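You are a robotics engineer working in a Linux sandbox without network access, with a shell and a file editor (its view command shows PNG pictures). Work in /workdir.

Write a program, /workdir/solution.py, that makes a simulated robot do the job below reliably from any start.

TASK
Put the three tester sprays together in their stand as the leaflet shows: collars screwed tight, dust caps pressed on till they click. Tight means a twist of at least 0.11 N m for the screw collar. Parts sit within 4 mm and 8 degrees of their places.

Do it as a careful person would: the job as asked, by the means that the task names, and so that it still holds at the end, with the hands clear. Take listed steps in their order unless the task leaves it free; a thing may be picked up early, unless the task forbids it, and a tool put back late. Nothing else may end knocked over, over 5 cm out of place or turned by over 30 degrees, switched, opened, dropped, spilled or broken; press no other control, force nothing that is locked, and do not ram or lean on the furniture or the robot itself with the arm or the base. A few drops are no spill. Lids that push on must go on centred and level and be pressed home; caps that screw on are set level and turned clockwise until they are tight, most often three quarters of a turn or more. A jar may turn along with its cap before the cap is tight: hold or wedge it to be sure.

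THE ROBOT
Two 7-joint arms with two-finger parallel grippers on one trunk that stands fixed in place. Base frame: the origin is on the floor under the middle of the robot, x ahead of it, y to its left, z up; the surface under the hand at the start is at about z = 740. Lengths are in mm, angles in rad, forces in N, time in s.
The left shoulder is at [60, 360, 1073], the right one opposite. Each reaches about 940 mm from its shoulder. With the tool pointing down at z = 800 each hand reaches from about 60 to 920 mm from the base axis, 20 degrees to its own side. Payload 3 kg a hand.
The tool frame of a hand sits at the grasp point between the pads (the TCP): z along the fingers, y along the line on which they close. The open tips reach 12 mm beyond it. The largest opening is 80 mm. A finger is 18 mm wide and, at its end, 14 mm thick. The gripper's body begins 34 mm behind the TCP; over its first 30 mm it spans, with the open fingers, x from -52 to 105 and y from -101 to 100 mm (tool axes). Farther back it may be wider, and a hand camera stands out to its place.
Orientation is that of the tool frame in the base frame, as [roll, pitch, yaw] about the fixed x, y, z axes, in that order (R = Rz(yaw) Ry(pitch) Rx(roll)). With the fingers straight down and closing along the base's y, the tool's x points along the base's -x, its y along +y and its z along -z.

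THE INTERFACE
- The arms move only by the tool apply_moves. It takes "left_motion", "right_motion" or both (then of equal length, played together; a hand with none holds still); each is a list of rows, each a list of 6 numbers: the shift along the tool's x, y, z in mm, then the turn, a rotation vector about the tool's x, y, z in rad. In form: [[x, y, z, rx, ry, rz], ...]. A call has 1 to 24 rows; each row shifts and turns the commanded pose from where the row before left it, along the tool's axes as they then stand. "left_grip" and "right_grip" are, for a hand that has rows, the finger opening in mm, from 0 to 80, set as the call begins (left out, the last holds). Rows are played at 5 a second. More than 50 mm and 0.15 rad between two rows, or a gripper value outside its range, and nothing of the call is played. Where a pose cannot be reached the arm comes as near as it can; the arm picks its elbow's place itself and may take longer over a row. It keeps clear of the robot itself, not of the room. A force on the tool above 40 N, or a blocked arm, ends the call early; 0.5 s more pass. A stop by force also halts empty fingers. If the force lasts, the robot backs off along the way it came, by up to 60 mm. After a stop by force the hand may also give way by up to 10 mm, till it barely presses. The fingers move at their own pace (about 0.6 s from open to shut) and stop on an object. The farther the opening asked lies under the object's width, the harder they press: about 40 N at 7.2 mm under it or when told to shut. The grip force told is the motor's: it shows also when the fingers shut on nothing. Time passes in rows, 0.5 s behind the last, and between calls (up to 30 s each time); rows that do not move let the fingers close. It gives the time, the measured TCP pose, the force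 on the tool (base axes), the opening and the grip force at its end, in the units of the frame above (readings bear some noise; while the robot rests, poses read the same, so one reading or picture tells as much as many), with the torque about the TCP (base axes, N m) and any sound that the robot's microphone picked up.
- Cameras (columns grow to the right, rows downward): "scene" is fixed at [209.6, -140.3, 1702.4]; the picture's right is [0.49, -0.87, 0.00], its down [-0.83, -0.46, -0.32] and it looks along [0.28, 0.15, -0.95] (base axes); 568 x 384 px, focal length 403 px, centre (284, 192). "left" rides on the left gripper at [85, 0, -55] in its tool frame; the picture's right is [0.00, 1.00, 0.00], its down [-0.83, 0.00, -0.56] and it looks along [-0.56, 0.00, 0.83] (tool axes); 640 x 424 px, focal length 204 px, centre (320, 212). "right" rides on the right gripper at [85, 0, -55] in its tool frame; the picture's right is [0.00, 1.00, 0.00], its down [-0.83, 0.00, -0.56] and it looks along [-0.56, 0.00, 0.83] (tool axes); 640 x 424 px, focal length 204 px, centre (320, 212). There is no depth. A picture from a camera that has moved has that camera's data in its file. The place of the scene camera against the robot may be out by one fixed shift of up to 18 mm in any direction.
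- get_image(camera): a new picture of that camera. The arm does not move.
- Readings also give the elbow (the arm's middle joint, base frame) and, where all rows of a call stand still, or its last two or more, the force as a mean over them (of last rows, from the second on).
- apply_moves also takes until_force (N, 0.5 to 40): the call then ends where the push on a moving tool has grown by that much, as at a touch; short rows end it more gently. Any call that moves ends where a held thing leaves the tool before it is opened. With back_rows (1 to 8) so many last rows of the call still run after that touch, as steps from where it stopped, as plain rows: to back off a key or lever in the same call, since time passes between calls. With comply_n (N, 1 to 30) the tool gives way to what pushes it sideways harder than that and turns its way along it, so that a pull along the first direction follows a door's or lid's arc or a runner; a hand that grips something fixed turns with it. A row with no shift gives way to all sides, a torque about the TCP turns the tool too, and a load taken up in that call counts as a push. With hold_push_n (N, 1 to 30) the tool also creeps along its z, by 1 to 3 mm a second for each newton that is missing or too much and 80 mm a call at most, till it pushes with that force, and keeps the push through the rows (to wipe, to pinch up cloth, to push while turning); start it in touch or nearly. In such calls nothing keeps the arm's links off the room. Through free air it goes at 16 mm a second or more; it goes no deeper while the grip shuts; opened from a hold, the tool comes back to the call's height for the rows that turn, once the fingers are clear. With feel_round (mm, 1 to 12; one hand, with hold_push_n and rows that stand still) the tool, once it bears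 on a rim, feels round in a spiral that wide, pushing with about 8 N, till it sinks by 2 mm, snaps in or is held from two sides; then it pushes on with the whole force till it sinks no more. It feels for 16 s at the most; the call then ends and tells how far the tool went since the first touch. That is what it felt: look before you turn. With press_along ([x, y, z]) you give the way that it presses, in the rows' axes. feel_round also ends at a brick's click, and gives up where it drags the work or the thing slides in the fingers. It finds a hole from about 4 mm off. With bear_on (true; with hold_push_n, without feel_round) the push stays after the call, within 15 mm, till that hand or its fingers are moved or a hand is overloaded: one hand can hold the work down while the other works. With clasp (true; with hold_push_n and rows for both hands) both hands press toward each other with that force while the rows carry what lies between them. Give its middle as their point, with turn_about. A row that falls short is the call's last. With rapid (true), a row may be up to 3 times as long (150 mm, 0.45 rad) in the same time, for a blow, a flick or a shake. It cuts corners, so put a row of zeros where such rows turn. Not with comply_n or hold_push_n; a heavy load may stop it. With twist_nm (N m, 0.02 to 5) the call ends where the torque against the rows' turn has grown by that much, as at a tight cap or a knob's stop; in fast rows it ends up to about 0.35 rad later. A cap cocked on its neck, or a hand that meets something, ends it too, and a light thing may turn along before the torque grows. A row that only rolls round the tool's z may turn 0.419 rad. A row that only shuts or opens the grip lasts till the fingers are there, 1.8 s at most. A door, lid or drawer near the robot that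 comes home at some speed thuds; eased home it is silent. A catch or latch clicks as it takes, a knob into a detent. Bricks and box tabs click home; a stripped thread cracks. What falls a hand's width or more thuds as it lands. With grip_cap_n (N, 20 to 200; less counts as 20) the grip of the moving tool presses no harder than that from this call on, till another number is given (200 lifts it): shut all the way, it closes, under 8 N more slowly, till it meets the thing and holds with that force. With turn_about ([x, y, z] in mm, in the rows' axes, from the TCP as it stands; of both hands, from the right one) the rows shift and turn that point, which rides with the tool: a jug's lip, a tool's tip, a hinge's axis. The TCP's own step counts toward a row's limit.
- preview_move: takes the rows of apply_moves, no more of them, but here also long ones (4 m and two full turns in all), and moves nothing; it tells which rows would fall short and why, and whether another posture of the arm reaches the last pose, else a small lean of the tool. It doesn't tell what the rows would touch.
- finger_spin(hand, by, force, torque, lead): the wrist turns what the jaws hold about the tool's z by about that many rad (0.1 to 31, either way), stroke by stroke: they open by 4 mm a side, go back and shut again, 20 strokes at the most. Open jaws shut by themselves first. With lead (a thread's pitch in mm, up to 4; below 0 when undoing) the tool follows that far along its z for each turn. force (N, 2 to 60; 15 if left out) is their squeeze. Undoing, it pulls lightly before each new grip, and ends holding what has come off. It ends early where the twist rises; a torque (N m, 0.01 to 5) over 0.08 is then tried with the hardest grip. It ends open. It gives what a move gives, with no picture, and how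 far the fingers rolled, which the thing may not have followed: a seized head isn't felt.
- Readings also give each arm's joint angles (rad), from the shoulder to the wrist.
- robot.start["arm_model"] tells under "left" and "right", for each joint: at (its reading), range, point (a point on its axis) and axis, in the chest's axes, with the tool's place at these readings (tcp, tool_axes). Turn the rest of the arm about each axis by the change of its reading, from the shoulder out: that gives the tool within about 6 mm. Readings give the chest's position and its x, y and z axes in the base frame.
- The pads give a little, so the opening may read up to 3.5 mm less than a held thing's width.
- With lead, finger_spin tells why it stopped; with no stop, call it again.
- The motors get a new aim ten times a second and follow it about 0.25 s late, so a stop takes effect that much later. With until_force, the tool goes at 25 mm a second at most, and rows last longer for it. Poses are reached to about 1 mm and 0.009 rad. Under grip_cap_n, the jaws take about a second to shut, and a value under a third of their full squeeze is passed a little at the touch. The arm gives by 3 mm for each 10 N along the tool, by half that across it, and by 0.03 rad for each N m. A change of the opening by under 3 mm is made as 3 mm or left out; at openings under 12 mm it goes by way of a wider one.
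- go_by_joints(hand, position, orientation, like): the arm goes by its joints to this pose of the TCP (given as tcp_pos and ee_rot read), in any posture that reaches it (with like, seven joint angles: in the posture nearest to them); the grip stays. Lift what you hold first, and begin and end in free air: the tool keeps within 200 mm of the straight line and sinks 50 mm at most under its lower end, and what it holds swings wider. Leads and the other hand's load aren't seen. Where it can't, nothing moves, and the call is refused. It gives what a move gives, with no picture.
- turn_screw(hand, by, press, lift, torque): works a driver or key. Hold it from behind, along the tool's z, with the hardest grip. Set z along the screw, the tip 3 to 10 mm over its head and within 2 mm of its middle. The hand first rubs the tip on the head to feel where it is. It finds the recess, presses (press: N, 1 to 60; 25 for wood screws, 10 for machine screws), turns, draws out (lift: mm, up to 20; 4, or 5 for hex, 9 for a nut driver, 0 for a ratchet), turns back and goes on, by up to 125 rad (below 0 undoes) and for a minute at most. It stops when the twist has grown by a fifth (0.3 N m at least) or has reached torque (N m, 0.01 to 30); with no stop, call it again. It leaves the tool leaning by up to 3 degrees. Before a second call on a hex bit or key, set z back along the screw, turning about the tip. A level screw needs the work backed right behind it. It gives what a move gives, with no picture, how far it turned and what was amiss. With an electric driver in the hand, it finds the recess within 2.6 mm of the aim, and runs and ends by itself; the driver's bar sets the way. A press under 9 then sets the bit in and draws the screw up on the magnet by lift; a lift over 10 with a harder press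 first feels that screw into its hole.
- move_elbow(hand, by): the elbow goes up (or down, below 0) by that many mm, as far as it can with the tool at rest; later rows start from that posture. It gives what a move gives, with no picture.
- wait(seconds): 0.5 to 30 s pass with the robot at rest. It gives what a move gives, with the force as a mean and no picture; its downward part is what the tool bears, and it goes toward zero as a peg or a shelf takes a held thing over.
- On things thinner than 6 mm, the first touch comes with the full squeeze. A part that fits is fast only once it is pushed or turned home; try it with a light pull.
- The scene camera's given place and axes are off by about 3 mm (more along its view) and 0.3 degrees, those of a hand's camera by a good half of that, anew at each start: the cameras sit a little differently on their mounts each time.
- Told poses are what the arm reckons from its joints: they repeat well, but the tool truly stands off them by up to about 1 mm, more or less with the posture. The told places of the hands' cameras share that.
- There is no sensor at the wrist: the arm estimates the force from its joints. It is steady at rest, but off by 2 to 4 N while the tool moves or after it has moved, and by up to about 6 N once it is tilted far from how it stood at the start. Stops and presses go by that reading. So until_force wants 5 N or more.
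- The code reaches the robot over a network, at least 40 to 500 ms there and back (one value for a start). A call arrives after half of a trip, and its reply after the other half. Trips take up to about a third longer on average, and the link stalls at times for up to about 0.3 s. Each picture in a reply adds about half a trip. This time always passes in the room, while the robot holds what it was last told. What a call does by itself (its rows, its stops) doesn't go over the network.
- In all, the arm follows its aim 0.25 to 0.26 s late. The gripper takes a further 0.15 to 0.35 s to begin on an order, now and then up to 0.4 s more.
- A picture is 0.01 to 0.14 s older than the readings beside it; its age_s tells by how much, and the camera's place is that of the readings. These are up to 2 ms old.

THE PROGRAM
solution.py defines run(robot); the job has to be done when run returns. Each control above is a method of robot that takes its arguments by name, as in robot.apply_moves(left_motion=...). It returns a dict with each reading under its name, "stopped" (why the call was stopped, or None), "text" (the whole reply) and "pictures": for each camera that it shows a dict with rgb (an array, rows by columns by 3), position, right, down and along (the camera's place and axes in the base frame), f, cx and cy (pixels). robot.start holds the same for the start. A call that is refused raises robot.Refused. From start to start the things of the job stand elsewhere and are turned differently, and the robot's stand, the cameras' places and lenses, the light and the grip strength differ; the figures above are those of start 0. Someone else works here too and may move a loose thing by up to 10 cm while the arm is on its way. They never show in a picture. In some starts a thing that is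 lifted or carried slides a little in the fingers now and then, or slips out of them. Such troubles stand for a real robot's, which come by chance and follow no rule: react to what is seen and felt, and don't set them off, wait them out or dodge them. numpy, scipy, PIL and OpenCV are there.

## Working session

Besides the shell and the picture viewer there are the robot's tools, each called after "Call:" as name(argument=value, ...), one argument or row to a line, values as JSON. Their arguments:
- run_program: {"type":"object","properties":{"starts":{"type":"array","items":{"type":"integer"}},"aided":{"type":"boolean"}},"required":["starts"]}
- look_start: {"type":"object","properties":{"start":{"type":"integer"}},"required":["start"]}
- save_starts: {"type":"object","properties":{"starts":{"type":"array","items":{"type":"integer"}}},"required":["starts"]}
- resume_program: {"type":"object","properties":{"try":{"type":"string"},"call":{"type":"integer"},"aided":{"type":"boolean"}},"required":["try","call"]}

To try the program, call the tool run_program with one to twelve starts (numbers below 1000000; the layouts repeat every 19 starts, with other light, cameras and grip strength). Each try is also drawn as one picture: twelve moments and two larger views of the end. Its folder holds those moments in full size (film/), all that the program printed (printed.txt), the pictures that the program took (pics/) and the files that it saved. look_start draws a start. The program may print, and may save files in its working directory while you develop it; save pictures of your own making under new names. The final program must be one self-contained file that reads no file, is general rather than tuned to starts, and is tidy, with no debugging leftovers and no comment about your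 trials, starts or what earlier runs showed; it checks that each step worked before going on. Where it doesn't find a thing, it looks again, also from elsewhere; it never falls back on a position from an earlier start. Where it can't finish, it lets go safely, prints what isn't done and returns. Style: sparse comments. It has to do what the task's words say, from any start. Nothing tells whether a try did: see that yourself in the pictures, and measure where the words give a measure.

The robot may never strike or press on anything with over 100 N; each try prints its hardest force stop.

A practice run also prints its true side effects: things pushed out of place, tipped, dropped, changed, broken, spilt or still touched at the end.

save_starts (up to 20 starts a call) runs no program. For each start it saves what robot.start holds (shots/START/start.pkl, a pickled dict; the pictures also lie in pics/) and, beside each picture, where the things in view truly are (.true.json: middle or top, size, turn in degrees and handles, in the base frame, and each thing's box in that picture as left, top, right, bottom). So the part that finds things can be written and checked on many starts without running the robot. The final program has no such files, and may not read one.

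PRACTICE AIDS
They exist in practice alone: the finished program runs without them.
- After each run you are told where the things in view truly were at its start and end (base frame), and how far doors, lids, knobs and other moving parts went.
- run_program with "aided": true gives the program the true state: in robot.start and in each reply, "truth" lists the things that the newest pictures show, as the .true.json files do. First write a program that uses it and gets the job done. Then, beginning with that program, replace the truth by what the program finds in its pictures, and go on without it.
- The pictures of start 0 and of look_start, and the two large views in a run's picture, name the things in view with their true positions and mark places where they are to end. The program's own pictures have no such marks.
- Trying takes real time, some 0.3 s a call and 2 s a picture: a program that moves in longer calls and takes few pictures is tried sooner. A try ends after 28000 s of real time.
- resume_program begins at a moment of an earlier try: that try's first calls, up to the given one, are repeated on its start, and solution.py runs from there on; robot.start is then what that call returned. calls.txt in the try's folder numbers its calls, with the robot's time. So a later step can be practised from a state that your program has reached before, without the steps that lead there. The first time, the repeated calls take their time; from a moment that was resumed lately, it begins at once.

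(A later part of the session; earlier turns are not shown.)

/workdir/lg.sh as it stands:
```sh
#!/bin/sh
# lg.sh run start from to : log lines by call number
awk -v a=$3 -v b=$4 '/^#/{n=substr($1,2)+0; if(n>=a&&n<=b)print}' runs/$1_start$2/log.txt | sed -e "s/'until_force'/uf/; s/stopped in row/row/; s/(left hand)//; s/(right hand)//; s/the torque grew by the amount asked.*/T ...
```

Call:
run_program(
  starts=[0,4,5,6,7,8,9,10,11,12,15,16],
  aided=true,
)

```text
start 0: the program ran to its end; ended at 817 s after 447 calls; force stops 0; side effects: none; picture: runs/020_start0/film.png
truly, at the start (base frame, mm): tester stand middle [631.0, 16.0, 758.0], turned 87.0 degrees; purple spray bottle middle [341.0, -138.0, 799.0], turned 78.0 degrees; mist pump middle [553.0, 233.0, 823.0], turned -91.0 degrees; green spray bottle middle [376.0, -37.0, 799.0], turned -89.0 degrees; mist pump middle [601.0, 232.0, 823.0], turned -91.0 degrees; orange spray bottle middle [466.0, -211.0, 799.0], turned 98.0 degrees; mist pump middle [649.0, 231.0, 823.0], turned -91.0 degrees; tester sign middle [446.0, 23.0, 767.0], turned -96.0 degrees; screw collar middle [373.0, 122.0, 752.0], turned -48.0 degrees; dust cap middle [506.0, -23.0, 756.0], turned 160.0 degrees; screw collar middle [364.0, 218.0, 752.0], turned 85.0 degrees; dust cap middle [531.0, -133.0, 756.0], turned 21.0 degrees; screw collar middle [471.0, -107.0, 752.0], turned -121.0 degrees; dust cap middle [510.0, 79.0, 756.0], turned 140.0 degrees; pump holder middle [601.0, 232.0, 801.0], turned -91.0 degrees; cistern blocks carton middle [549.0, 315.0, 749.0], turned -90.0 degrees
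truly, at the end (base frame, mm): tester stand middle [630.0, 16.0, 758.0], turned 86.0 degrees; purple spray bottle middle [612.0, -61.0, 809.0], turned 84.0 degrees; green spray bottle middle [617.0, 17.0, 809.0], turned -92.0 degrees; mist pump middle [622.0, 94.0, 829.0], turned 98.0 degrees; orange spray bottle middle [622.0, 94.0, 809.0], turned 89.0 degrees; mist pump middle [616.0, 17.0, 829.0], turned 88.0 degrees; tester sign middle [657.0, 14.0, 767.0], turned -94.0 degrees; screw collar middle [612.0, -61.0, 869.0], turned -63.0 degrees; dust cap middle [612.0, -61.0, 889.0], turned 152.0 degrees; screw collar middle [617.0, 17.0, 869.0], turned 61.0 degrees; dust cap middle [617.0, 17.0, 889.0], turned 28.0 degrees; screw collar middle [622.0, 94.0, 869.0], turned -119.0 degrees; dust cap middle [622.0, 94.0, 889.0], turned 81.0 degrees; green mailer front wall middle [375.0, 595.0, 741.0], turned to 0.0 degrees (shut 90.0, open 0.0); green mailer right front ear middle [376.0, 492.0, 741.0], turned to -0.0 degrees (shut 90.0, open 0.0); green mailer left front ear middle [376.0, 698.0, 741.0], turned to -0.0 degrees (shut 90.0, open 0.0)
truly, parts that move: green mailer front wall turns from 90 (shut) to 0 (open) degrees: 0 at the start, 0 to 0 on the way, 0 at the end; green mailer right front ear turns from 90 (shut) to 0 (open) degrees: -0 at the start, -0 to -0 on the way, -0 at the end; green mailer left front ear turns from 90 (shut) to 0 (open) degrees: -0 at the start, -0 to -0 on the way, -0 at the end
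Trouble: the collar did not reach its place.
Trouble: the fingers missed the cap.
All parts are in place.

start 4: the program ran to its end; ended at 867 s after 446 calls; force stops 0; side effects: none; picture: runs/020_start4/film.png
truly, at the start (base frame, mm): tester stand middle [682.0, -91.0, 758.0], turned -105.0 degrees; purple spray bottle middle [441.0, -273.0, 799.0], turned -49.0 degrees; mist pump middle [629.0, 189.0, 823.0], turned -93.0 degrees; green spray bottle middle [750.0, -293.0, 799.0], turned -131.0 degrees; mist pump middle [677.0, 187.0, 823.0], turned -93.0 degrees; orange spray bottle middle [512.0, -240.0, 799.0], turned 71.0 degrees; mist pump middle [725.0, 185.0, 823.0], turned -93.0 degrees; tester sign middle [536.0, -34.0, 767.0], turned -113.0 degrees; screw collar middle [463.0, 154.0, 752.0], turned -146.0 degrees; dust cap middle [582.0, -256.0, 756.0], turned -147.0 degrees; screw collar middle [589.0, 102.0, 752.0], turned 63.0 degrees; dust cap middle [638.0, -257.0, 756.0], turned -23.0 degrees; screw collar middle [423.0, 22.0, 752.0], turned 155.0 degrees; dust cap middle [447.0, -124.0, 756.0], turned -42.0 degrees; pump holder middle [677.0, 187.0, 801.0], turned -93.0 degrees; laundry bar carton middle [509.0, 265.0, 749.0], turned -90.0 degrees
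truly, at the end (base frame, mm): tester stand middle [682.0, -91.0, 758.0], turned -105.0 degrees; purple spray bottle middle [713.0, -20.0, 809.0], turned 76.0 degrees; green spray bottle middle [694.0, -94.0, 809.0], turned -102.0 degrees; orange spray bottle middle [673.0, -169.0, 809.0], turned 76.0 degrees; mist pump middle [674.0, -169.0, 829.0], turned -99.0 degrees; tester sign middle [536.0, -34.0, 767.0], turned -113.0 degrees; screw collar middle [713.0, -20.0, 869.0], turned -173.0 degrees; dust cap middle [694.0, -94.0, 890.0], turned -132.0 degrees; screw collar middle [694.0, -94.0, 869.0], turned 50.0 degrees; dust cap middle [638.0, -257.0, 756.0], turned -23.0 degrees; screw collar middle [673.0, -169.0, 869.0], turned 125.0 degrees; dust cap middle [713.0, -20.0, 889.0], turned -47.0 degrees; green mailer front wall middle [475.0, 545.0, 741.0], turned to 0.0 degrees (shut 90.0, open 0.0); green mailer right front ear middle [476.0, 442.0, 741.0], turned to -0.0 degrees (shut 90.0, open 0.0); green mailer middle [560.0, 545.0, 741.0], turned -90.0 degrees; green mailer right outer wall middle [560.0, 431.0, 741.0], turned to -0.0 degrees (shut 90.0, open 0.0)
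truly, parts that move: green mailer front wall turns from 90 (shut) to 0 (open) degrees: 0 at the start, 0 to 0 on the way, 0 at the end; green mailer left front ear turns from 90 (shut) to 0 (open) degrees: -0 at the start, -0 to -0 on the way, -0 at the end; green mailer right front ear turns from 90 (shut) to 0 (open) degrees: -0 at the start, -0 to -0 on the way, -0 at the end; green mailer right outer wall turns from 90 (shut) to 0 (open) degrees: -0 at the start, -0 to -0 on the way, -0 at the end
Trouble: the collar did not reach its place.
Trouble: the cap did not click.
Trouble: the cap did not click.
Trouble: the cap did not click.
Not done: 1 x sign, 2 x cap

start 5: the program ran to its end; ended at 713 s after 381 calls; force stops 0; side effects: none; picture: runs/020_start5/film.png
truly, at the start (base frame, mm): tester stand middle [554.0, -9.0, 758.0], turned -84.0 degrees; purple spray bottle middle [554.0, -225.0, 799.0], turned 30.0 degrees; mist pump middle [555.0, 213.0, 823.0], turned -83.0 degrees; green spray bottle middle [685.0, -35.0, 799.0], turned 93.0 degrees; mist pump middle [602.0, 218.0, 823.0], turned -83.0 degrees; orange spray bottle middle [673.0, 59.0, 799.0], turned 90.0 degrees; mist pump middle [650.0, 224.0, 823.0], turned -83.0 degrees; tester sign middle [442.0, 38.0, 767.0], turned -78.0 degrees; screw collar middle [419.0, 163.0, 752.0], turned -63.0 degrees; dust cap middle [642.0, 127.0, 756.0], turned 2.0 degrees; screw collar middle [357.0, 186.0, 752.0], turned 167.0 degrees; dust cap middle [646.0, -163.0, 756.0], turned 106.0 degrees; screw collar middle [421.0, -164.0, 752.0], turned 141.0 degrees; dust cap middle [345.0, -27.0, 756.0], turned 8.0 degrees; pump holder middle [602.0, 218.0, 801.0], turned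 -83.0 degrees; cistern blocks carton middle [549.0, 315.0, 749.0], turned -90.0 degrees
truly, at the end (base frame, mm): tester stand middle [554.0, -9.0, 758.0], turned -84.0 degrees; purple spray bottle middle [559.0, 70.0, 809.0], turned 96.0 degrees; green spray bottle middle [567.0, -8.0, 809.0], turned 96.0 degrees; orange spray bottle middle [574.0, -84.0, 809.0], turned 96.0 degrees; tester sign middle [527.0, -11.0, 767.0], turned 96.0 degrees; screw collar middle [574.0, -84.0, 869.0], turned -30.0 degrees; dust cap middle [574.0, -84.0, 889.0], turned -113.0 degrees; screw collar middle [559.0, 70.0, 869.0], turned 141.0 degrees; dust cap middle [567.0, -8.0, 889.0], turned 142.0 degrees; screw collar middle [567.0, -8.0, 869.0], turned 141.0 degrees; dust cap middle [559.0, 70.0, 889.0], turned 14.0 degrees; green mailer front wall middle [375.0, 595.0, 741.0], turned to 0.0 degrees (shut 90.0, open 0.0); green mailer right front ear middle [376.0, 492.0, 741.0], turned to -0.0 degrees (shut 90.0, open 0.0); green mailer middle [460.0, 595.0, 741.0], turned -90.0 degrees; green mailer right outer wall middle [460.0, 481.0, 741.0], turned to -0.0 degrees (shut 90.0, open 0.0); green mailer right wall top middle [460.0, 447.0, 741.0], turned to 0.0 degrees (shut 90.0, open 0.0)
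truly, parts that move: green mailer front wall turns from 90 (shut) to 0 (open) degrees: 0 at the start, 0 to 0 on the way, 0 at the end; green mailer right front ear turns from 90 (shut) to 0 (open) degrees: -0 at the start, -0 to -0 on the way, -0 at the end; green mailer right outer wall turns from 90 (shut) to 0 (open) degrees: -0 at the start, -0 to -0 on the way, -0 at the end; green mailer right wall top turns from 90 (shut) to 0 (open) degrees: 0 at the start, 0 to 0 on the way, 0 at the end
Trouble: the right arm fell short.
Trouble: the right arm fell short.
Trouble: the sign is not where it was.
All parts are in place.

start 6: the program ran to its end; ended at 751 s after 454 calls; force stops 1, the hardest at 68 N; side effects: ts sign is still touched; picture: runs/020_start6/film.png
truly, at the start (base frame, mm): tester stand middle [602.0, 125.0, 758.0], turned -88.0 degrees; purple spray bottle middle [408.0, 38.0, 799.0], turned 51.0 degrees; mist pump middle [510.0, 316.0, 823.0], turned -93.0 degrees; green spray bottle middle [642.0, -64.0, 799.0], turned -157.0 degrees; mist pump middle [558.0, 313.0, 823.0], turned -93.0 degrees; orange spray bottle middle [472.0, -36.0, 799.0], turned 150.0 degrees; mist pump middle [606.0, 311.0, 823.0], turned -93.0 degrees; tester sign middle [481.0, 107.0, 767.0], turned -89.0 degrees; screw collar middle [783.0, 314.0, 752.0], turned 20.0 degrees; dust cap middle [425.0, 293.0, 756.0], turned 150.0 degrees; screw collar middle [420.0, -102.0, 752.0], turned 35.0 degrees; dust cap middle [409.0, 211.0, 756.0], turned 131.0 degrees; screw collar middle [511.0, -120.0, 752.0], turned 38.0 degrees; dust cap middle [731.0, 154.0, 756.0], turned 162.0 degrees; pump holder middle [558.0, 313.0, 801.0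], turned -93.0 degrees; laundry bar carton middle [459.0, 415.0, 749.0], turned -90.0 degrees
truly, at the end (base frame, mm): tester stand middle [602.0, 125.0, 758.0], turned -88.0 degrees; purple spray bottle middle [612.0, 203.0, 809.0], turned 93.0 degrees; green spray bottle middle [614.0, 125.0, 809.0], turned -90.0 degrees; orange spray bottle middle [617.0, 47.0, 809.0], turned 93.0 degrees; tester sign middle [293.0, 560.0, 1000.0], turned 29.0 degrees; screw collar middle [617.0, 47.0, 869.0], turned -118.0 degrees; dust cap middle [617.0, 47.0, 889.0], turned 73.0 degrees; screw collar middle [612.0, 203.0, 869.0], turned 40.0 degrees; dust cap middle [614.0, 125.0, 889.0], turned 121.0 degrees; screw collar middle [614.0, 125.0, 869.0], turned 33.0 degrees; dust cap middle [612.0, 203.0, 889.0], turned 154.0 degrees; green mailer right front ear middle [426.0, 592.0, 741.0], turned to -0.0 degrees (shut 90.0, open 0.0); green mailer front wall middle [425.0, 695.0, 741.0], turned to 0.0 degrees (shut 90.0, open 0.0); green mailer right outer wall middle [509.0, 582.0, 741.0], turned to -0.0 degrees (shut 90.0, open 0.0); green mailer right wall top middle [509.0, 548.0, 741.0], turned to 0.0 degrees (shut 90.0, open 0.0); green mailer right inner wall middle [509.0, 514.0, 741.0], turned to 0.0 degrees (shut 90.0, open 0.0)
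truly, parts that move: green mailer right front ear turns from 90 (shut) to 0 (open) degrees: -0 at the start, -0 to -0 on the way, -0 at the end; green mailer front wall turns from 90 (shut) to 0 (open) degrees: 0 at the start, 0 to 0 on the way, 0 at the end; green mailer right inner wall turns from 90 (shut) to 0 (open) degrees: 0 at the start, 0 to 0 on the way, 0 at the end; green mailer right outer wall turns from 90 (shut) to 0 (open) degrees: -0 at the start, -0 to -0 on the way, -0 at the end; green mailer right wall top turns from 90 (shut) to 0 (open) degrees: 0 at the start, 0 to 0 on the way, 0 at the end
Trouble: the sign did not reach its place.
Trouble: the left arm was stopped: stopped in row 5 (left hand): the force on the tool passed its limit at 68 N (the readings are from after the stop); the commanded pose is now the measured one.
Trouble: there is no room to set the sign down.
Trouble: there is no room to set the sign down.
Not done: 1 x sign

start 7: the program ran to its end; ended at 842 s after 415 calls; force stops 0; side effects: none; picture: runs/020_start7/film.png
truly, at the start (base frame, mm): tester stand middle [669.0, 115.0, 758.0], turned -88.0 degrees; purple spray bottle middle [553.0, -92.0, 799.0], turned -74.0 degrees; mist pump middle [624.0, 290.0, 823.0], turned -88.0 degrees; green spray bottle middle [855.0, -108.0, 799.0], turned 44.0 degrees; mist pump middle [672.0, 292.0, 823.0], turned -88.0 degrees; orange spray bottle middle [697.0, -68.0, 799.0], turned 40.0 degrees; mist pump middle [720.0, 294.0, 823.0], turned -88.0 degrees; tester sign middle [555.0, 111.0, 767.0], turned -95.0 degrees; screw collar middle [560.0, 284.0, 752.0], turned 87.0 degrees; dust cap middle [508.0, 292.0, 756.0], turned 179.0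 degrees; screw collar middle [448.0, 74.0, 752.0], turned 3.0 degrees; dust cap middle [470.0, -18.0, 756.0], turned 6.0 degrees; screw collar middle [787.0, 153.0, 752.0], turned 176.0 degrees; dust cap middle [454.0, -121.0, 756.0], turned -127.0 degrees; pump holder middle [672.0, 292.0, 801.0], turned -88.0 degrees; laundry bar carton middle [509.0, 415.0, 749.0], turned -90.0 degrees
truly, at the end (base frame, mm): tester stand middle [669.0, 115.0, 758.0], turned -88.0 degrees; purple spray bottle middle [679.0, 193.0, 809.0], turned 93.0 degrees; green spray bottle middle [682.0, 116.0, 809.0], turned 93.0 degrees; orange spray bottle middle [684.0, 38.0, 809.0], turned 94.0 degrees; tester sign middle [642.0, 113.0, 767.0], turned -88.0 degrees; screw collar middle [682.0, 116.0, 869.0], turned 5.0 degrees; dust cap middle [679.0, 193.0, 889.0], turned 171.0 degrees; screw collar middle [684.0, 38.0, 869.0], turned -12.0 degrees; dust cap middle [684.0, 38.0, 889.0], turned 19.0 degrees; screw collar middle [679.0, 193.0, 869.0], turned 158.0 degrees; dust cap middle [682.0, 116.0, 889.0], turned -103.0 degrees; green mailer right front ear middle [476.0, 592.0, 741.0], turned to -0.0 degrees (shut 90.0, open 0.0); green mailer front wall middle [475.0, 695.0, 741.0], turned to 0.0 degrees (shut 90.0, open 0.0); green mailer right outer wall middle [559.0, 582.0, 741.0], turned to -0.0 degrees (shut 90.0, open 0.0); green mailer right wall top middle [559.0, 548.0, 741.0], turned to 0.0 degrees (shut 90.0, open 0.0); laundry bar carton middle [509.0, 415.0, 749.0], turned -90.0 degrees
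truly, parts that move: green mailer right front ear turns from 90 (shut) to 0 (open) degrees: -0 at the start, -0 to -0 on the way, -0 at the end; green mailer front wall turns from 90 (shut) to 0 (open) degrees: 0 at the start, 0 to 0 on the way, 0 at the end; green mailer right outer wall turns from 90 (shut) to 0 (open) degrees: -0 at the start, -0 to -0 on the way, -0 at the end; green mailer right inner wall turns from 90 (shut) to 0 (open) degrees: 0 at the start, 0 to 0 on the way, 0 at the end; green mailer right wall top turns from 90 (shut) to 0 (open) degrees: 0 at the start, 0 to 0 on the way, 0 at the end
Trouble: the sign is not where it was.
Trouble: the sign is not where it was.
Trouble: the sign is not where it was.
All parts are in place.

start 8: the program ran to its end; ended at 213 s after 105 calls; force stops 0; side effects: none; picture: runs/020_start8/film.png
truly, at the start (base frame, mm): tester stand middle [662.0, -88.0, 758.0], turned -90.0 degrees; purple spray bottle middle [648.0, -250.0, 799.0], turned -13.0 degrees; mist pump middle [655.0, 99.0, 823.0], turned -87.0 degrees; green spray bottle middle [727.0, -263.0, 799.0], turned -140.0 degrees; mist pump middle [703.0, 102.0, 823.0], turned -87.0 degrees; orange spray bottle middle [494.0, -272.0, 799.0], turned -108.0 degrees; mist pump middle [751.0, 104.0, 823.0], turned -87.0 degrees; tester sign middle [548.0, -70.0, 767.0], turned -114.0 degrees; screw collar middle [478.0, 117.0, 752.0], turned -161.0 degrees; dust cap middle [466.0, -129.0, 756.0], turned 131.0 degrees; screw collar middle [563.0, -217.0, 752.0], turned 22.0 degrees; dust cap middle [804.0, -292.0, 756.0], turned 11.0 degrees; screw collar middle [562.0, 142.0, 752.0], turned 30.0 degrees; dust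 cap middle [436.0, -196.0, 756.0], turned -90.0 degrees; sign holder middle [548.0, -70.0, 749.0], turned -24.0 degrees; laundry bar carton middle [509.0, 215.0, 749.0], turned -90.0 degrees
truly, at the end (base frame, mm): tester stand middle [662.0, -88.0, 758.0], turned -90.0 degrees; purple spray bottle middle [648.0, -250.0, 799.0], turned -13.0 degrees; mist pump middle [655.0, 99.0, 823.0], turned -87.0 degrees; green spray bottle middle [753.0, -246.0, 758.0], turned -129.0 degrees; mist pump middle [703.0, 102.0, 823.0], turned -87.0 degrees; orange spray bottle middle [494.0, -272.0, 799.0], turned -108.0 degrees; mist pump middle [751.0, 104.0, 823.0], turned -87.0 degrees; tester sign middle [548.0, -70.0, 767.0], turned -114.0 degrees; screw collar middle [478.0, 117.0, 752.0], turned -161.0 degrees; dust cap middle [466.0, -129.0, 756.0], turned 131.0 degrees; screw collar middle [563.0, -217.0, 752.0], turned 22.0 degrees; dust cap middle [481.0, 14.0, 756.0], turned 101.0 degrees; screw collar middle [562.0, 142.0, 752.0], turned 30.0 degrees; dust cap middle [436.0, -196.0, 756.0], turned -90.0 degrees; green mailer left front ear middle [476.0, 598.0, 741.0], turned to -0.0 degrees (shut 90.0, open 0.0); green mailer front wall middle [475.0, 495.0, 741.0], turned to 0.0 degrees (shut 90.0, open 0.0)
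truly, parts that move: green mailer left front ear turns from 90 (shut) to 0 (open) degrees: -0 at the start, -0 to -0 on the way, -0 at the end; green mailer front wall turns from 90 (shut) to 0 (open) degrees: 0 at the start, 0 to 0 on the way, 0 at the end; green mailer right inner wall turns from 90 (shut) to 0 (open) degrees: 0 at the start, 0 to 0 on the way, 0 at the end
Trouble: the purple seems to have moved.
Trouble: the collar seems to have moved.
Trouble: the right arm was stopped: stopped in row 1 (right hand): the held thing left the tool; the commanded pose is now the measured one.
Trouble: the right arm was stopped: stopped in row 7 (right hand): the held thing left the tool; the commanded pose is now the measured one.
Not done: 1 x purple, 1 x green, 1 x orange, 1 x sign, 3 x cap, 3 x collar, 3 x pump

start 9: the program ran to its end; ended at 885 s after 452 calls; force stops 0; side effects: none; picture: runs/020_start9/film.png
truly, at the start (base frame, mm): tester stand middle [699.0, 9.0, 758.0], turned -92.0 degrees; purple spray bottle middle [569.0, 98.0, 799.0], turned 26.0 degrees; mist pump middle [727.0, 174.0, 823.0], turned -89.0 degrees; green spray bottle middle [823.0, -1.0, 799.0], turned 116.0 degrees; mist pump middle [775.0, 175.0, 823.0], turned -89.0 degrees; orange spray bottle middle [791.0, -175.0, 799.0], turned 133.0 degrees; mist pump middle [823.0, 176.0, 823.0], turned -89.0 degrees; tester sign middle [576.0, -45.0, 767.0], turned -108.0 degrees; screw collar middle [808.0, 99.0, 752.0], turned 132.0 degrees; dust cap middle [546.0, 228.0, 756.0], turned 20.0 degrees; screw collar middle [647.0, 236.0, 752.0], turned 109.0 degrees; dust cap middle [555.0, -217.0, 756.0], turned 146.0 degrees; screw collar middle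 [800.0, 252.0, 752.0], turned 98.0 degrees; dust cap middle [481.0, -72.0, 756.0], turned -48.0 degrees; laundry bar carton middle [559.0, 315.0, 749.0], turned -90.0 degrees; cistern blocks carton middle [699.0, 315.0, 749.0], turned -90.0 degrees
truly, at the end (base frame, mm): tester stand middle [699.0, 9.0, 758.0], turned -92.0 degrees; purple spray bottle middle [714.0, 86.0, 809.0], turned 89.0 degrees; green spray bottle middle [711.0, 9.0, 809.0], turned 89.0 degrees; orange spray bottle middle [709.0, -70.0, 809.0], turned -92.0 degrees; tester sign middle [576.0, -46.0, 767.0], turned -108.0 degrees; screw collar middle [709.0, -70.0, 869.0], turned 152.0 degrees; dust cap middle [714.0, 86.0, 889.0], turned 17.0 degrees; screw collar middle [714.0, 86.0, 869.0], turned 68.0 degrees; dust cap middle [709.0, -70.0, 889.0], turned 155.0 degrees; screw collar middle [711.0, 9.0, 869.0], turned 128.0 degrees; dust cap middle [711.0, 9.0, 889.0], turned -39.0 degrees; green mailer front wall middle [525.0, 595.0, 741.0], turned to 0.0 degrees (shut 90.0, open 0.0); green mailer right front ear middle [526.0, 492.0, 741.0], turned to -0.0 degrees (shut 90.0, open 0.0); green mailer left front ear middle [526.0, 698.0, 741.0], turned to -0.0 degrees (shut 90.0, open 0.0); green mailer middle [609.0, 595.0, 741.0], turned -90.0 degrees; green mailer right outer wall middle [609.0, 482.0, 741.0], turned to -0.0 degrees (shut 90.0, open 0.0)
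truly, parts that move: green mailer front wall turns from 90 (shut) to 0 (open) degrees: 0 at the start, 0 to 0 on the way, 0 at the end; green mailer right front ear turns from 90 (shut) to 0 (open) degrees: -0 at the start, -0 to -0 on the way, -0 at the end; green mailer left front ear turns from 90 (shut) to 0 (open) degrees: -0 at the start, -0 to -0 on the way, -0 at the end; green mailer right outer wall turns from 90 (shut) to 0 (open) degrees: -0 at the start, -0 to -0 on the way, -0 at the end
Trouble: no way to take the collar to its place.
Trouble: no way to take the collar to its place.
Trouble: the right arm was stopped: stopped in row 2 (right hand): the held thing left the tool; the commanded pose is now the measured one.
Trouble: the sign is not where it was.
Not done: 1 x sign

start 10: the program ran to its end; ended at 277 s after 129 calls; force stops 0; side effects: none; picture: runs/020_start10/film.png
truly, at the start (base frame, mm): tester stand middle [604.0, -31.0, 758.0], turned -91.0 degrees; purple spray bottle middle [729.0, -30.0, 799.0], turned 178.0 degrees; mist pump middle [599.0, 187.0, 823.0], turned -89.0 degrees; green spray bottle middle [710.0, -153.0, 799.0], turned 97.0 degrees; mist pump middle [647.0, 188.0, 823.0], turned -89.0 degrees; orange spray bottle middle [421.0, 77.0, 799.0], turned -146.0 degrees; mist pump middle [695.0, 189.0, 823.0], turned -89.0 degrees; tester sign middle [507.0, 18.0, 767.0], turned -92.0 degrees; screw collar middle [452.0, 147.0, 752.0], turned -76.0 degrees; dust cap middle [763.0, -209.0, 756.0], turned -165.0 degrees; screw collar middle [494.0, 222.0, 752.0], turned 61.0 degrees; dust cap middle [435.0, -43.0, 756.0], turned -134.0 degrees; screw collar middle [434.0, -122.0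, 752.0], turned 170.0 degrees; dust cap middle [503.0, -205.0, 756.0], turned -105.0 degrees; pump holder middle [647.0, 188.0, 801.0], turned -89.0 degrees; laundry bar carton middle [459.0, 315.0, 749.0], turned -90.0 degrees
truly, at the end (base frame, mm): tester stand middle [604.0, -31.0, 758.0], turned -91.0 degrees; purple spray bottle middle [618.0, 48.0, 809.0], turned -91.0 degrees; mist pump middle [599.0, 187.0, 823.0], turned -89.0 degrees; green spray bottle middle [721.0, -70.0, 758.0], turned 94.0 degrees; mist pump middle [647.0, 188.0, 823.0], turned -89.0 degrees; orange spray bottle middle [421.0, 77.0, 799.0], turned -146.0 degrees; mist pump middle [695.0, 189.0, 823.0], turned -89.0 degrees; tester sign middle [507.0, 18.0, 767.0], turned -92.0 degrees; screw collar middle [452.0, 147.0, 752.0], turned -76.0 degrees; dust cap middle [763.0, -209.0, 756.0], turned -165.0 degrees; screw collar middle [494.0, 222.0, 752.0], turned 61.0 degrees; dust cap middle [435.0, -43.0, 756.0], turned -134.0 degrees; screw collar middle [434.0, -122.0, 752.0], turned 170.0 degrees; dust cap middle [503.0, -205.0, 756.0], turned -105.0 degrees; green mailer front wall middle [425.0, 595.0, 741.0], turned to 0.0 degrees (shut 90.0, open 0.0); green mailer right front ear middle [426.0, 492.0, 741.0], turned to -0.0 degrees (shut 90.0, open 0.0)
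truly, parts that move: green mailer front wall turns from 90 (shut) to 0 (open) degrees: 0 at the start, 0 to 0 on the way, 0 at the end; green mailer right front ear turns from 90 (shut) to 0 (open) degrees: -0 at the start, -0 to -0 on the way, -0 at the end
Trouble: the right arm was stopped: stopped in row 8 (right hand): the held thing left the tool; the commanded pose is now the measured one.
Trouble: not found: green.
Trouble: not found: green.
Trouble: not found: green.
Not done: 1 x green, 1 x orange, 1 x sign, 3 x cap, 3 x collar, 3 x pump

start 11: the program ran to its end; ended at 657 s after 325 calls; force stops 0; side effects: none; picture: runs/020_start11/film.png
truly, at the start (base frame, mm): tester stand middle [789.0, 71.0, 758.0], turned 81.0 degrees; purple spray bottle middle [739.0, -144.0, 799.0], turned 133.0 degrees; mist pump middle [739.0, 265.0, 823.0], turned -77.0 degrees; green spray bottle middle [865.0, -132.0, 799.0], turned -27.0 degrees; mist pump middle [786.0, 275.0, 823.0], turned -77.0 degrees; orange spray bottle middle [618.0, -130.0, 799.0], turned 93.0 degrees; mist pump middle [832.0, 286.0, 823.0], turned -77.0 degrees; tester sign middle [678.0, 68.0, 767.0], turned -78.0 degrees; screw collar middle [640.0, 305.0, 752.0], turned 72.0 degrees; dust cap middle [537.0, 287.0, 756.0], turned 32.0 degrees; screw collar middle [571.0, -38.0, 752.0], turned 4.0 degrees; dust cap middle [543.0, 58.0, 756.0], turned 153.0 degrees; screw collar middle [591.0, 153.0, 752.0], turned -1.0 degrees; dust cap middle [601.0, 84.0, 756.0], turned 173.0 degrees; laundry bar carton middle [609.0, 365.0, 749.0], turned -90.0 degrees; pump holder middle [786.0, 275.0, 801.0], turned -77.0 degrees
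truly, at the end (base frame, mm): tester stand middle [788.0, 71.0, 758.0], turned 81.0 degrees; purple spray bottle middle [763.0, -4.0, 809.0], turned -103.0 degrees; green spray bottle middle [776.0, 73.0, 809.0], turned -98.0 degrees; orange spray bottle middle [789.0, 150.0, 809.0], turned -98.0 degrees; tester sign middle [815.0, 66.0, 767.0], turned -99.0 degrees; screw collar middle [789.0, 150.0, 869.0], turned 74.0 degrees; dust cap middle [763.0, -4.0, 889.0], turned 7.0 degrees; screw collar middle [763.0, -4.0, 869.0], turned -15.0 degrees; dust cap middle [789.0, 149.0, 890.0], turned 162.0 degrees; screw collar middle [776.0, 73.0, 869.0], turned -35.0 degrees; dust cap middle [776.0, 73.0, 889.0], turned 173.0 degrees; green mailer right front ear middle [576.0, 542.0, 741.0], turned to -0.0 degrees (shut 90.0, open 0.0); green mailer front wall middle [575.0, 645.0, 741.0], turned to 0.0 degrees (shut 90.0, open 0.0)
truly, parts that move: green mailer right front ear turns from 90 (shut) to 0 (open) degrees: -0 at the start, -0 to -0 on the way, -0 at the end; green mailer front wall turns from 90 (shut) to 0 (open) degrees: 0 at the start, 0 to 0 on the way, 0 at the end; green mailer right inner wall turns from 90 (shut) to 0 (open) degrees: 0 at the start, 0 to 0 on the way, 0 at the end
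All parts are in place.

start 12: the program ran to its end; ended at 963 s after 607 calls; force stops 0; side effects: none; picture: runs/020_start12/film.png
truly, at the start (base frame, mm): tester stand middle [610.0, -129.0, 758.0], turned -98.0 degrees; purple spray bottle middle [742.0, -312.0, 799.0], turned 46.0 degrees; mist pump middle [576.0, 129.0, 823.0], turned -110.0 degrees; green spray bottle middle [708.0, -43.0, 799.0], turned 88.0 degrees; mist pump middle [621.0, 112.0, 823.0], turned -110.0 degrees; orange spray bottle middle [644.0, -313.0, 799.0], turned -111.0 degrees; mist pump middle [666.0, 96.0, 823.0], turned -110.0 degrees; tester sign middle [489.0, -31.0, 767.0], turned -98.0 degrees; screw collar middle [503.0, -262.0, 752.0], turned -117.0 degrees; dust cap middle [458.0, 96.0, 756.0], turned 158.0 degrees; screw collar middle [390.0, -290.0, 752.0], turned 146.0 degrees; dust cap middle [388.0, 6.0, 756.0], turned 141.0 degrees; screw collar middle [496.0, -157.0, 752.0], turned 66.0 degrees; dust cap middle [423.0, -95.0, 756.0], turned -17.0 degrees; pump holder middle [621.0, 112.0, 801.0], turned -110.0 degrees; cistern blocks carton middle [599.0, 215.0, 749.0], turned -90.0 degrees
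truly, at the end (base frame, mm): tester stand middle [610.0, -129.0, 758.0], turned -98.0 degrees; purple spray bottle middle [633.0, -52.0, 809.0], turned 83.0 degrees; green spray bottle middle [622.0, -130.0, 809.0], turned 83.0 degrees; orange spray bottle middle [612.0, -208.0, 809.0], turned -95.0 degrees; tester sign middle [583.0, -124.0, 767.0], turned -98.0 degrees; screw collar middle [633.0, -52.0, 869.0], turned -146.0 degrees; dust cap middle [612.0, -208.0, 889.0], turned 164.0 degrees; screw collar middle [612.0, -208.0, 869.0], turned 1.0 degrees; dust cap middle [622.0, -130.0, 889.0], turned 132.0 degrees; screw collar middle [622.0, -130.0, 869.0], turned 100.0 degrees; dust cap middle [633.0, -52.0, 889.0], turned -15.0 degrees; green mailer front wall middle [425.0, 495.0, 741.0], turned to 0.0 degrees (shut 90.0, open 0.0); green mailer left outer wall middle [509.0, 609.0, 741.0], turned to -0.0 degrees (shut 90.0, open 0.0); green mailer left wall top middle [509.0, 643.0, 741.0], turned to 0.0 degrees (shut 90.0, open 0.0); green mailer middle [509.0, 495.0, 741.0], turned -90.0 degrees; green mailer left inner wall middle [509.0, 676.0, 741.0], turned to 0.0 degrees (shut 90.0, open 0.0)
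truly, parts that move: green mailer left front ear turns from 90 (shut) to 0 (open) degrees: -0 at the start, -0 to -0 on the way, -0 at the end; green mailer front wall turns from 90 (shut) to 0 (open) degrees: 0 at the start, 0 to 0 on the way, 0 at the end; green mailer left outer wall turns from 90 (shut) to 0 (open) degrees: -0 at the start, -0 to -0 on the way, -0 at the end; green mailer left wall top turns from 90 (shut) to 0 (open) degrees: 0 at the start, 0 to 0 on the way, 0 at the end; green mailer left inner wall turns from 90 (shut) to 0 (open) degrees: 0 at the start, 0 to 0 on the way, 0 at the end
Trouble: the collar did not reach its place.
Trouble: the collar did not reach its place.
Trouble: the sign is not where it was.
All parts are in place.

start 15: the program ran to its end; ended at 764 s after 434 calls; force stops 0; side effects: none; picture: runs/020_start15/film.png
truly, at the start (base frame, mm): tester stand middle [556.0, -46.0, 758.0], turned -89.0 degrees; purple spray bottle middle [670.0, -170.0, 799.0], turned -162.0 degrees; mist pump middle [549.0, 164.0, 823.0], turned -105.0 degrees; green spray bottle middle [599.0, -279.0, 799.0], turned 108.0 degrees; mist pump middle [595.0, 152.0, 823.0], turned -105.0 degrees; orange spray bottle middle [460.0, -207.0, 799.0], turned 69.0 degrees; mist pump middle [642.0, 140.0, 823.0], turned -105.0 degrees; tester sign middle [466.0, -14.0, 767.0], turned -86.0 degrees; screw collar middle [328.0, -80.0, 752.0], turned -18.0 degrees; dust cap middle [375.0, -13.0, 756.0], turned 40.0 degrees; screw collar middle [390.0, -206.0, 752.0], turned 139.0 degrees; dust cap middle [508.0, -274.0, 756.0], turned -38.0 degrees; screw collar middle [417.0, 106.0, 752.0], turned 37.0 degrees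; dust cap middle [450.0, -292.0, 756.0], turned -24.0 degrees; pump holder middle [595.0, 152.0, 801.0], turned -105.0 degrees; cistern blocks carton middle [549.0, 265.0, 749.0], turned -90.0 degrees
truly, at the end (base frame, mm): tester stand middle [556.0, -46.0, 758.0], turned -89.0 degrees; purple spray bottle middle [567.0, 31.0, 809.0], turned -87.0 degrees; green spray bottle middle [569.0, -46.0, 809.0], turned 93.0 degrees; orange spray bottle middle [571.0, -123.0, 809.0], turned 92.0 degrees; tester sign middle [445.0, -14.0, 767.0], turned -92.0 degrees; screw collar middle [571.0, -123.0, 869.0], turned -74.0 degrees; dust cap middle [567.0, 31.0, 889.0], turned 41.0 degrees; screw collar middle [567.0, 31.0, 869.0], turned 167.0 degrees; dust cap middle [571.0, -123.0, 890.0], turned -26.0 degrees; screw collar middle [569.0, -46.0, 869.0], turned 5.0 degrees; dust cap middle [569.0, -46.0, 889.0], turned -33.0 degrees; green mailer front wall middle [375.0, 545.0, 741.0], turned to 0.0 degrees (shut 90.0, open 0.0); green mailer left front ear middle [376.0, 648.0, 741.0], turned to -0.0 degrees (shut 90.0, open 0.0); green mailer middle [460.0, 545.0, 741.0], turned -90.0 degrees; green mailer right front ear middle [376.0, 442.0, 741.0], turned to -0.0 degrees (shut 90.0, open 0.0); green mailer left outer wall middle [460.0, 659.0, 741.0], turned to -0.0 degrees (shut 90.0, open 0.0)
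truly, parts that move: green mailer front wall turns from 90 (shut) to 0 (open) degrees: 0 at the start, 0 to 0 on the way, 0 at the end; green mailer left front ear turns from 90 (shut) to 0 (open) degrees: -0 at the start, -0 to -0 on the way, -0 at the end; green mailer right front ear turns from 90 (shut) to 0 (open) degrees: -0 at the start, -0 to -0 on the way, -0 at the end; green mailer left outer wall turns from 90 (shut) to 0 (open) degrees: -0 at the start, -0 to -0 on the way, -0 at the end
Trouble: the cap did not reach its place.
Trouble: the sign is not where it was.
Trouble: the sign is not where it was.
Trouble: the sign is not where it was.
Not done: 1 x sign

start 16: the program ran to its end; ended at 931 s after 639 calls; force stops 0; side effects: ts sign is still touched; picture: runs/020_start16/film.png
truly, at the start (base frame, mm): tester stand middle [699.0, 102.0, 758.0], turned -87.0 degrees; purple spray bottle middle [536.0, -99.0, 799.0], turned 85.0 degrees; mist pump middle [646.0, 319.0, 823.0], turned -86.0 degrees; green spray bottle middle [725.0, -114.0, 799.0], turned -76.0 degrees; mist pump middle [694.0, 322.0, 823.0], turned -86.0 degrees; orange spray bottle middle [648.0, -106.0, 799.0], turned 169.0 degrees; mist pump middle [742.0, 326.0, 823.0], turned -86.0 degrees; tester sign middle [577.0, 129.0, 767.0], turned -64.0 degrees; screw collar middle [565.0, 284.0, 752.0], turned 48.0 degrees; dust cap middle [793.0, -106.0, 756.0], turned -26.0 degrees; screw collar middle [819.0, 42.0, 752.0], turned 30.0 degrees; dust cap middle [483.0, -122.0, 756.0], turned -22.0 degrees; screw collar middle [802.0, 187.0, 752.0], turned -113.0 degrees; dust cap middle [499.0, 133.0, 756.0], turned -162.0 degrees; laundry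 bar carton middle [559.0, 415.0, 749.0], turned -90.0 degrees; pump holder middle [694.0, 322.0, 801.0], turned -86.0 degrees
truly, at the end (base frame, mm): tester stand middle [712.0, 102.0, 758.0], turned -82.0 degrees; purple spray bottle middle [712.0, 181.0, 809.0], turned 102.0 degrees; green spray bottle middle [723.0, 104.0, 809.0], turned -81.0 degrees; orange spray bottle middle [735.0, 28.0, 809.0], turned -82.0 degrees; tester sign middle [316.0, -572.0, 990.0], turned -27.0 degrees; screw collar middle [735.0, 28.0, 869.0], turned -41.0 degrees; dust cap middle [735.0, 28.0, 889.0], turned -8.0 degrees; screw collar middle [723.0, 104.0, 869.0], turned -141.0 degrees; dust cap middle [712.0, 181.0, 889.0], turned 8.0 degrees; screw collar middle [712.0, 181.0, 869.0], turned -145.0 degrees; dust cap middle [723.0, 104.0, 889.0], turned -163.0 degrees; laundry bar carton middle [559.0, 415.0, 749.0], turned -90.0 degrees; green mailer right inner wall middle [609.0, 514.0, 741.0], turned to 0.0 degrees (shut 90.0, open 0.0)
truly, parts that move: green mailer right front ear turns from 90 (shut) to 0 (open) degrees: -0 at the start, -0 to -0 on the way, -0 at the end; green mailer front wall turns from 90 (shut) to 0 (open) degrees: 0 at the start, 0 to 0 on the way, 0 at the end; green mailer right outer wall turns from 90 (shut) to 0 (open) degrees: -0 at the start, -0 to -0 on the way, -0 at the end; green mailer right inner wall turns from 90 (shut) to 0 (open) degrees: 0 at the start, 0 to 0 on the way, 0 at the end
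Trouble: the cap did not reach its place.
Trouble: the sign did not reach its place.
Trouble: the sign did not reach its place.
Trouble: the sign did not reach its place.
Not done: 1 x sign
```

```bash
cd /workdir; for s in 0 4 5 6 7 8 9 10 11 12 15 16; do echo "== $s: $(tail -n1 runs/020_start$s/log.txt) $(grep TROUBLE runs/020_start$s/log.txt | awk '{print $1}' | uniq | tr '\n' ' ')"; done; ./lg.sh 020 8 14 105 165 | grep -v "locate .* [6-9] True\|'grip': 80"
```

```text
== 0: #447 816s END real 2707 #275 #371 
== 4: #446 866s END real 2936 #271 #395 #419 #443 
== 5: #381 713s END real 2346 #337 #338 #363 
== 6: #454 751s END real 2615 #403 #423 #437 #452 
== 7: #415 842s END real 2483 #337 #357 #377 
== 8: #105 213s END real 529 #17 #35 #77 #102 
== 9: #452 885s END real 2848 #429 #449 
== 10: #129 277s END real 644 #42 #70 #98 #126 
== 11: #325 656s END real 2128 
== 12: #607 963s END real 3522 #348 #420 #589 
== 15: #434 764s END real 2590 #350 #391 #411 #431 
== 16: #639 931s END real 3388 #366 #489 #564 #637 
#14 25s PICK cap right cost 13 at [ 803. -291.  740.] yaw -80 pitch -20 to [480.   0. 740.] spot real 67
#16 40s     r 19 {'grip': 49.0} [802.9 -290.8 838.3] yaw 1.749 F [-0.9 0.0 2.4] Mz 0.03 op 49.00 
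#17 40s   locate cap 1 True n 81 sh 0.98 d [-0.1 1.1] 0.0 at [803.0 -289.9 740.0] TRUE[1.0 -2.1 0.0] dyaw 11.0
#17 40s   presence purple [649.1 -249.1 740.0] 50 0.18
#17 40s TROUBLE in pick the purple seems to have moved
#17 40s WITHDRAW  real 87
#18 41s     r 1 {'grip': 61.0} [802.9 -290.9 838.4] yaw 1.749 F [-1.1 0.0 2.3] Mz 0.03 op 60.90 
#19 45s SURVEY  real 99
#32 68s PICK green right cost 3 at [ 730. -263.  740.] yaw -52 pitch 0 to [675. -87. 750.] seat real 162
#34 78s     r 14 {'grip': 72.0} [730.1 -264.2 924.0] yaw 2.231 F [-2.4 0.7 -0.1] Mz 0.03 op 71.90 
#35 78s   locate green 1 True n 147 sh 0.83 d [-2.7 1.8] 0.3 at [726.8 -261.6 740.0] TRUE[0.2 -1.4 0.0] dyaw 1.7
#35 78s   presence collar [563.5 -216.6 740.0] 35 0.12
#35 78s TROUBLE in pick the collar seems to have moved
#35 78s WITHDRAW  real 186
#37 82s SURVEY  real 197
#50 104s PICK cap right cost 12 at [ 807. -294.  740.] yaw -80 pitch -20 to [480.  15. 740.] spot real 248
#52 116s     r 19 {'grip': 49.0} [807.6 -293.5 837.9] yaw 1.744 F [-1.5 0.0 1.8] Mz -0.06 op 49.00 
#53 116s   locate cap 1 True n 80 sh 0.96 d [-4.3 4.5] 0.0 at [803.2 -290.0 740.0] TRUE[0.8 -2.0 0.0] dyaw 11.0
#53 116s   presence green [729.6 -263.4 740.0] 270 0.41
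#55 119s   locate cap 2 True n 195 sh 0.97 d [-0.1 0.1] 0.0 at [803.1 -289.9 740.0] TRUE[0.9 -2.1 0.0] dyaw 11.0
#58 124s     r 7 {uf: 8} [803.3 -290.3 762.4] yaw 1.744 F [-2.1 1.8 2.7] Mz 0.10 op 49.00 
#59 126s     r 1 {'grip': 0.0} [803.4 -290.5 762.4] yaw 1.745 F [-1.7 1.3 5.1] Mz 0.02 op 27.30 
#60 127s PLACE cap real 309
#62 132s   inhand cap n 100 sh 0.83 dfoot [-2.0 -0.0 -0.8] dpitch -0.1 before TRUE[2.8 0.5 0.2] dyaw after TRUE[0.7 0.1 0.1] dyaw 11.0
#62 132s   presence cap [466.7 -128.6 740.0] 120 0.37
#64 135s   inhand cap n 80 sh 0.67 dfoot [0.8 -0.0 -0.2] dpitch -0.1 before TRUE[0.5 -0.2 0.5] dya after TRUE[1.1 -0.1 0.1] dyaw 11.0
#64 135s SINK  real 337
#66 138s     r 7 {uf: 6} [479.7 15.0 762.4] yaw -2.969 F [-2.4 0.9 1.3] Mz 0.18 op 27.30 row 7 : TOUCH
#67 140s     r 1 {'grip': 36.0} [478.9 14.7 762.3] yaw -2.969 F [-2.0 -0.1 1.5] Mz 0.03 op 36.20 
#69 142s   locate cap 1 True n 105 sh 0.99 d [-0.6 -0.9] 0.0 at [479.9 14.2 740.0] TRUE[1.1 -0.2 0.0] dyaw 11.1
#69 142s PICK green right cost 1 at [ 730. -263.  740.] yaw -52 pitch 0 to [675. -87. 750.] seat real 352
#70 146s     r 13 {'grip': 72.0} [729.8 -263.6 924.6] yaw 2.235 F [-1.2 1.0 0.8] Mz -0.03 op 72.20 
#71 146s   locate green 1 True n 154 sh 0.87 d [-2.6 2.2] 2.0 at [727.0 -261.2 740.0] TRUE[0.0 -1.8 0.0] dyaw -0.2
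#73 148s   locate green 2 True n 314 sh 0.82 d [0.1 -0.2] -0.5 at [727.1 -261.4 740.0] TRUE[-0.1 -1.6 0.0] dyaw 0.3
#74 151s     r 10 {uf: 8} [726.8 -261.5 828.6] yaw 2.269 F [-2.9 2.3 3.6] Mz 0.13 op 72.20 
#75 153s     r 1 {'grip': 0.0} [726.9 -261.6 828.9] yaw 2.269 F [-2.3 2.7 3.2] Mz 0.08 op 49.60 
#76 154s PLACE green real 384
#77 155s     r 11 {} [727.2 -261.0 862.1] yaw 2.276 F [-1.4 1.4 0.1] Mz -0.11 op 23.50 row 1 : the held thing left the tool; the commanded pose is now the measured o
#77 155s TROUBLE in place the right arm was stopped: row 1 : the held thing left the tool; the commanded pose is now the measured one
#77 155s WITHDRAW  real 386
#78 157s     r 1 {'grip': 35.5} [727.2 -261.1 861.7] yaw 2.276 F [-0.5 1.7 0.1] Mz -0.09 op 35.40 
#79 160s SURVEY  real 395
#92 182s PICK green right cost 3 at [ 735. -258.  740.] yaw -50 pitch 0 to [675. -87. 750.] seat real 455
#94 193s     r 15 {'grip': 72.0} [734.6 -257.8 924.4] yaw 2.262 F [-4.0 0.7 0.5] Mz -0.02 op 71.90 
#95 193s   locate green 1 True n 150 sh 0.84 d [-2.6 1.9] 0.5 at [732.6 -256.5 740.0] TRUE[0.4 -1.5 0.0] dyaw -0.2
#97 195s   locate green 2 True n 309 sh 0.80 d [0.1 -0.1] -0.3 at [732.6 -256.6 740.0] TRUE[0.4 -1.4 0.0] dyaw 0.2
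#99 199s     r 10 {uf: 8} [732.9 -256.7 828.2] yaw 2.271 F [-1.5 0.9 2.4] Mz 0.04 op 71.90 
#100 201s     r 1 {'grip': 0.0} [733.1 -257.1 828.3] yaw 2.271 F [-1.6 1.0 2.0] Mz 0.03 op 49.60 
#101 202s PLACE green real 504
#102 205s     r 11 {} [692.7 -138.9 903.8] yaw 2.875 F [-2.1 -1.0 2.5] Mz -0.01 op 0.00 row 7 : the held thing left the tool; the commanded pose is now the measured 
#102 205s TROUBLE in place the right arm was stopped: row 7 : the held thing left the tool; the commanded pose is now the measured one
#102 205s WITHDRAW  real 511
#103 206s     r 1 {'grip': 12.0} [692.8 -139.0 903.9] yaw 2.873 F [-2.2 -1.2 2.3] Mz -0.01 op 11.90 
#105 213s END real 529
```

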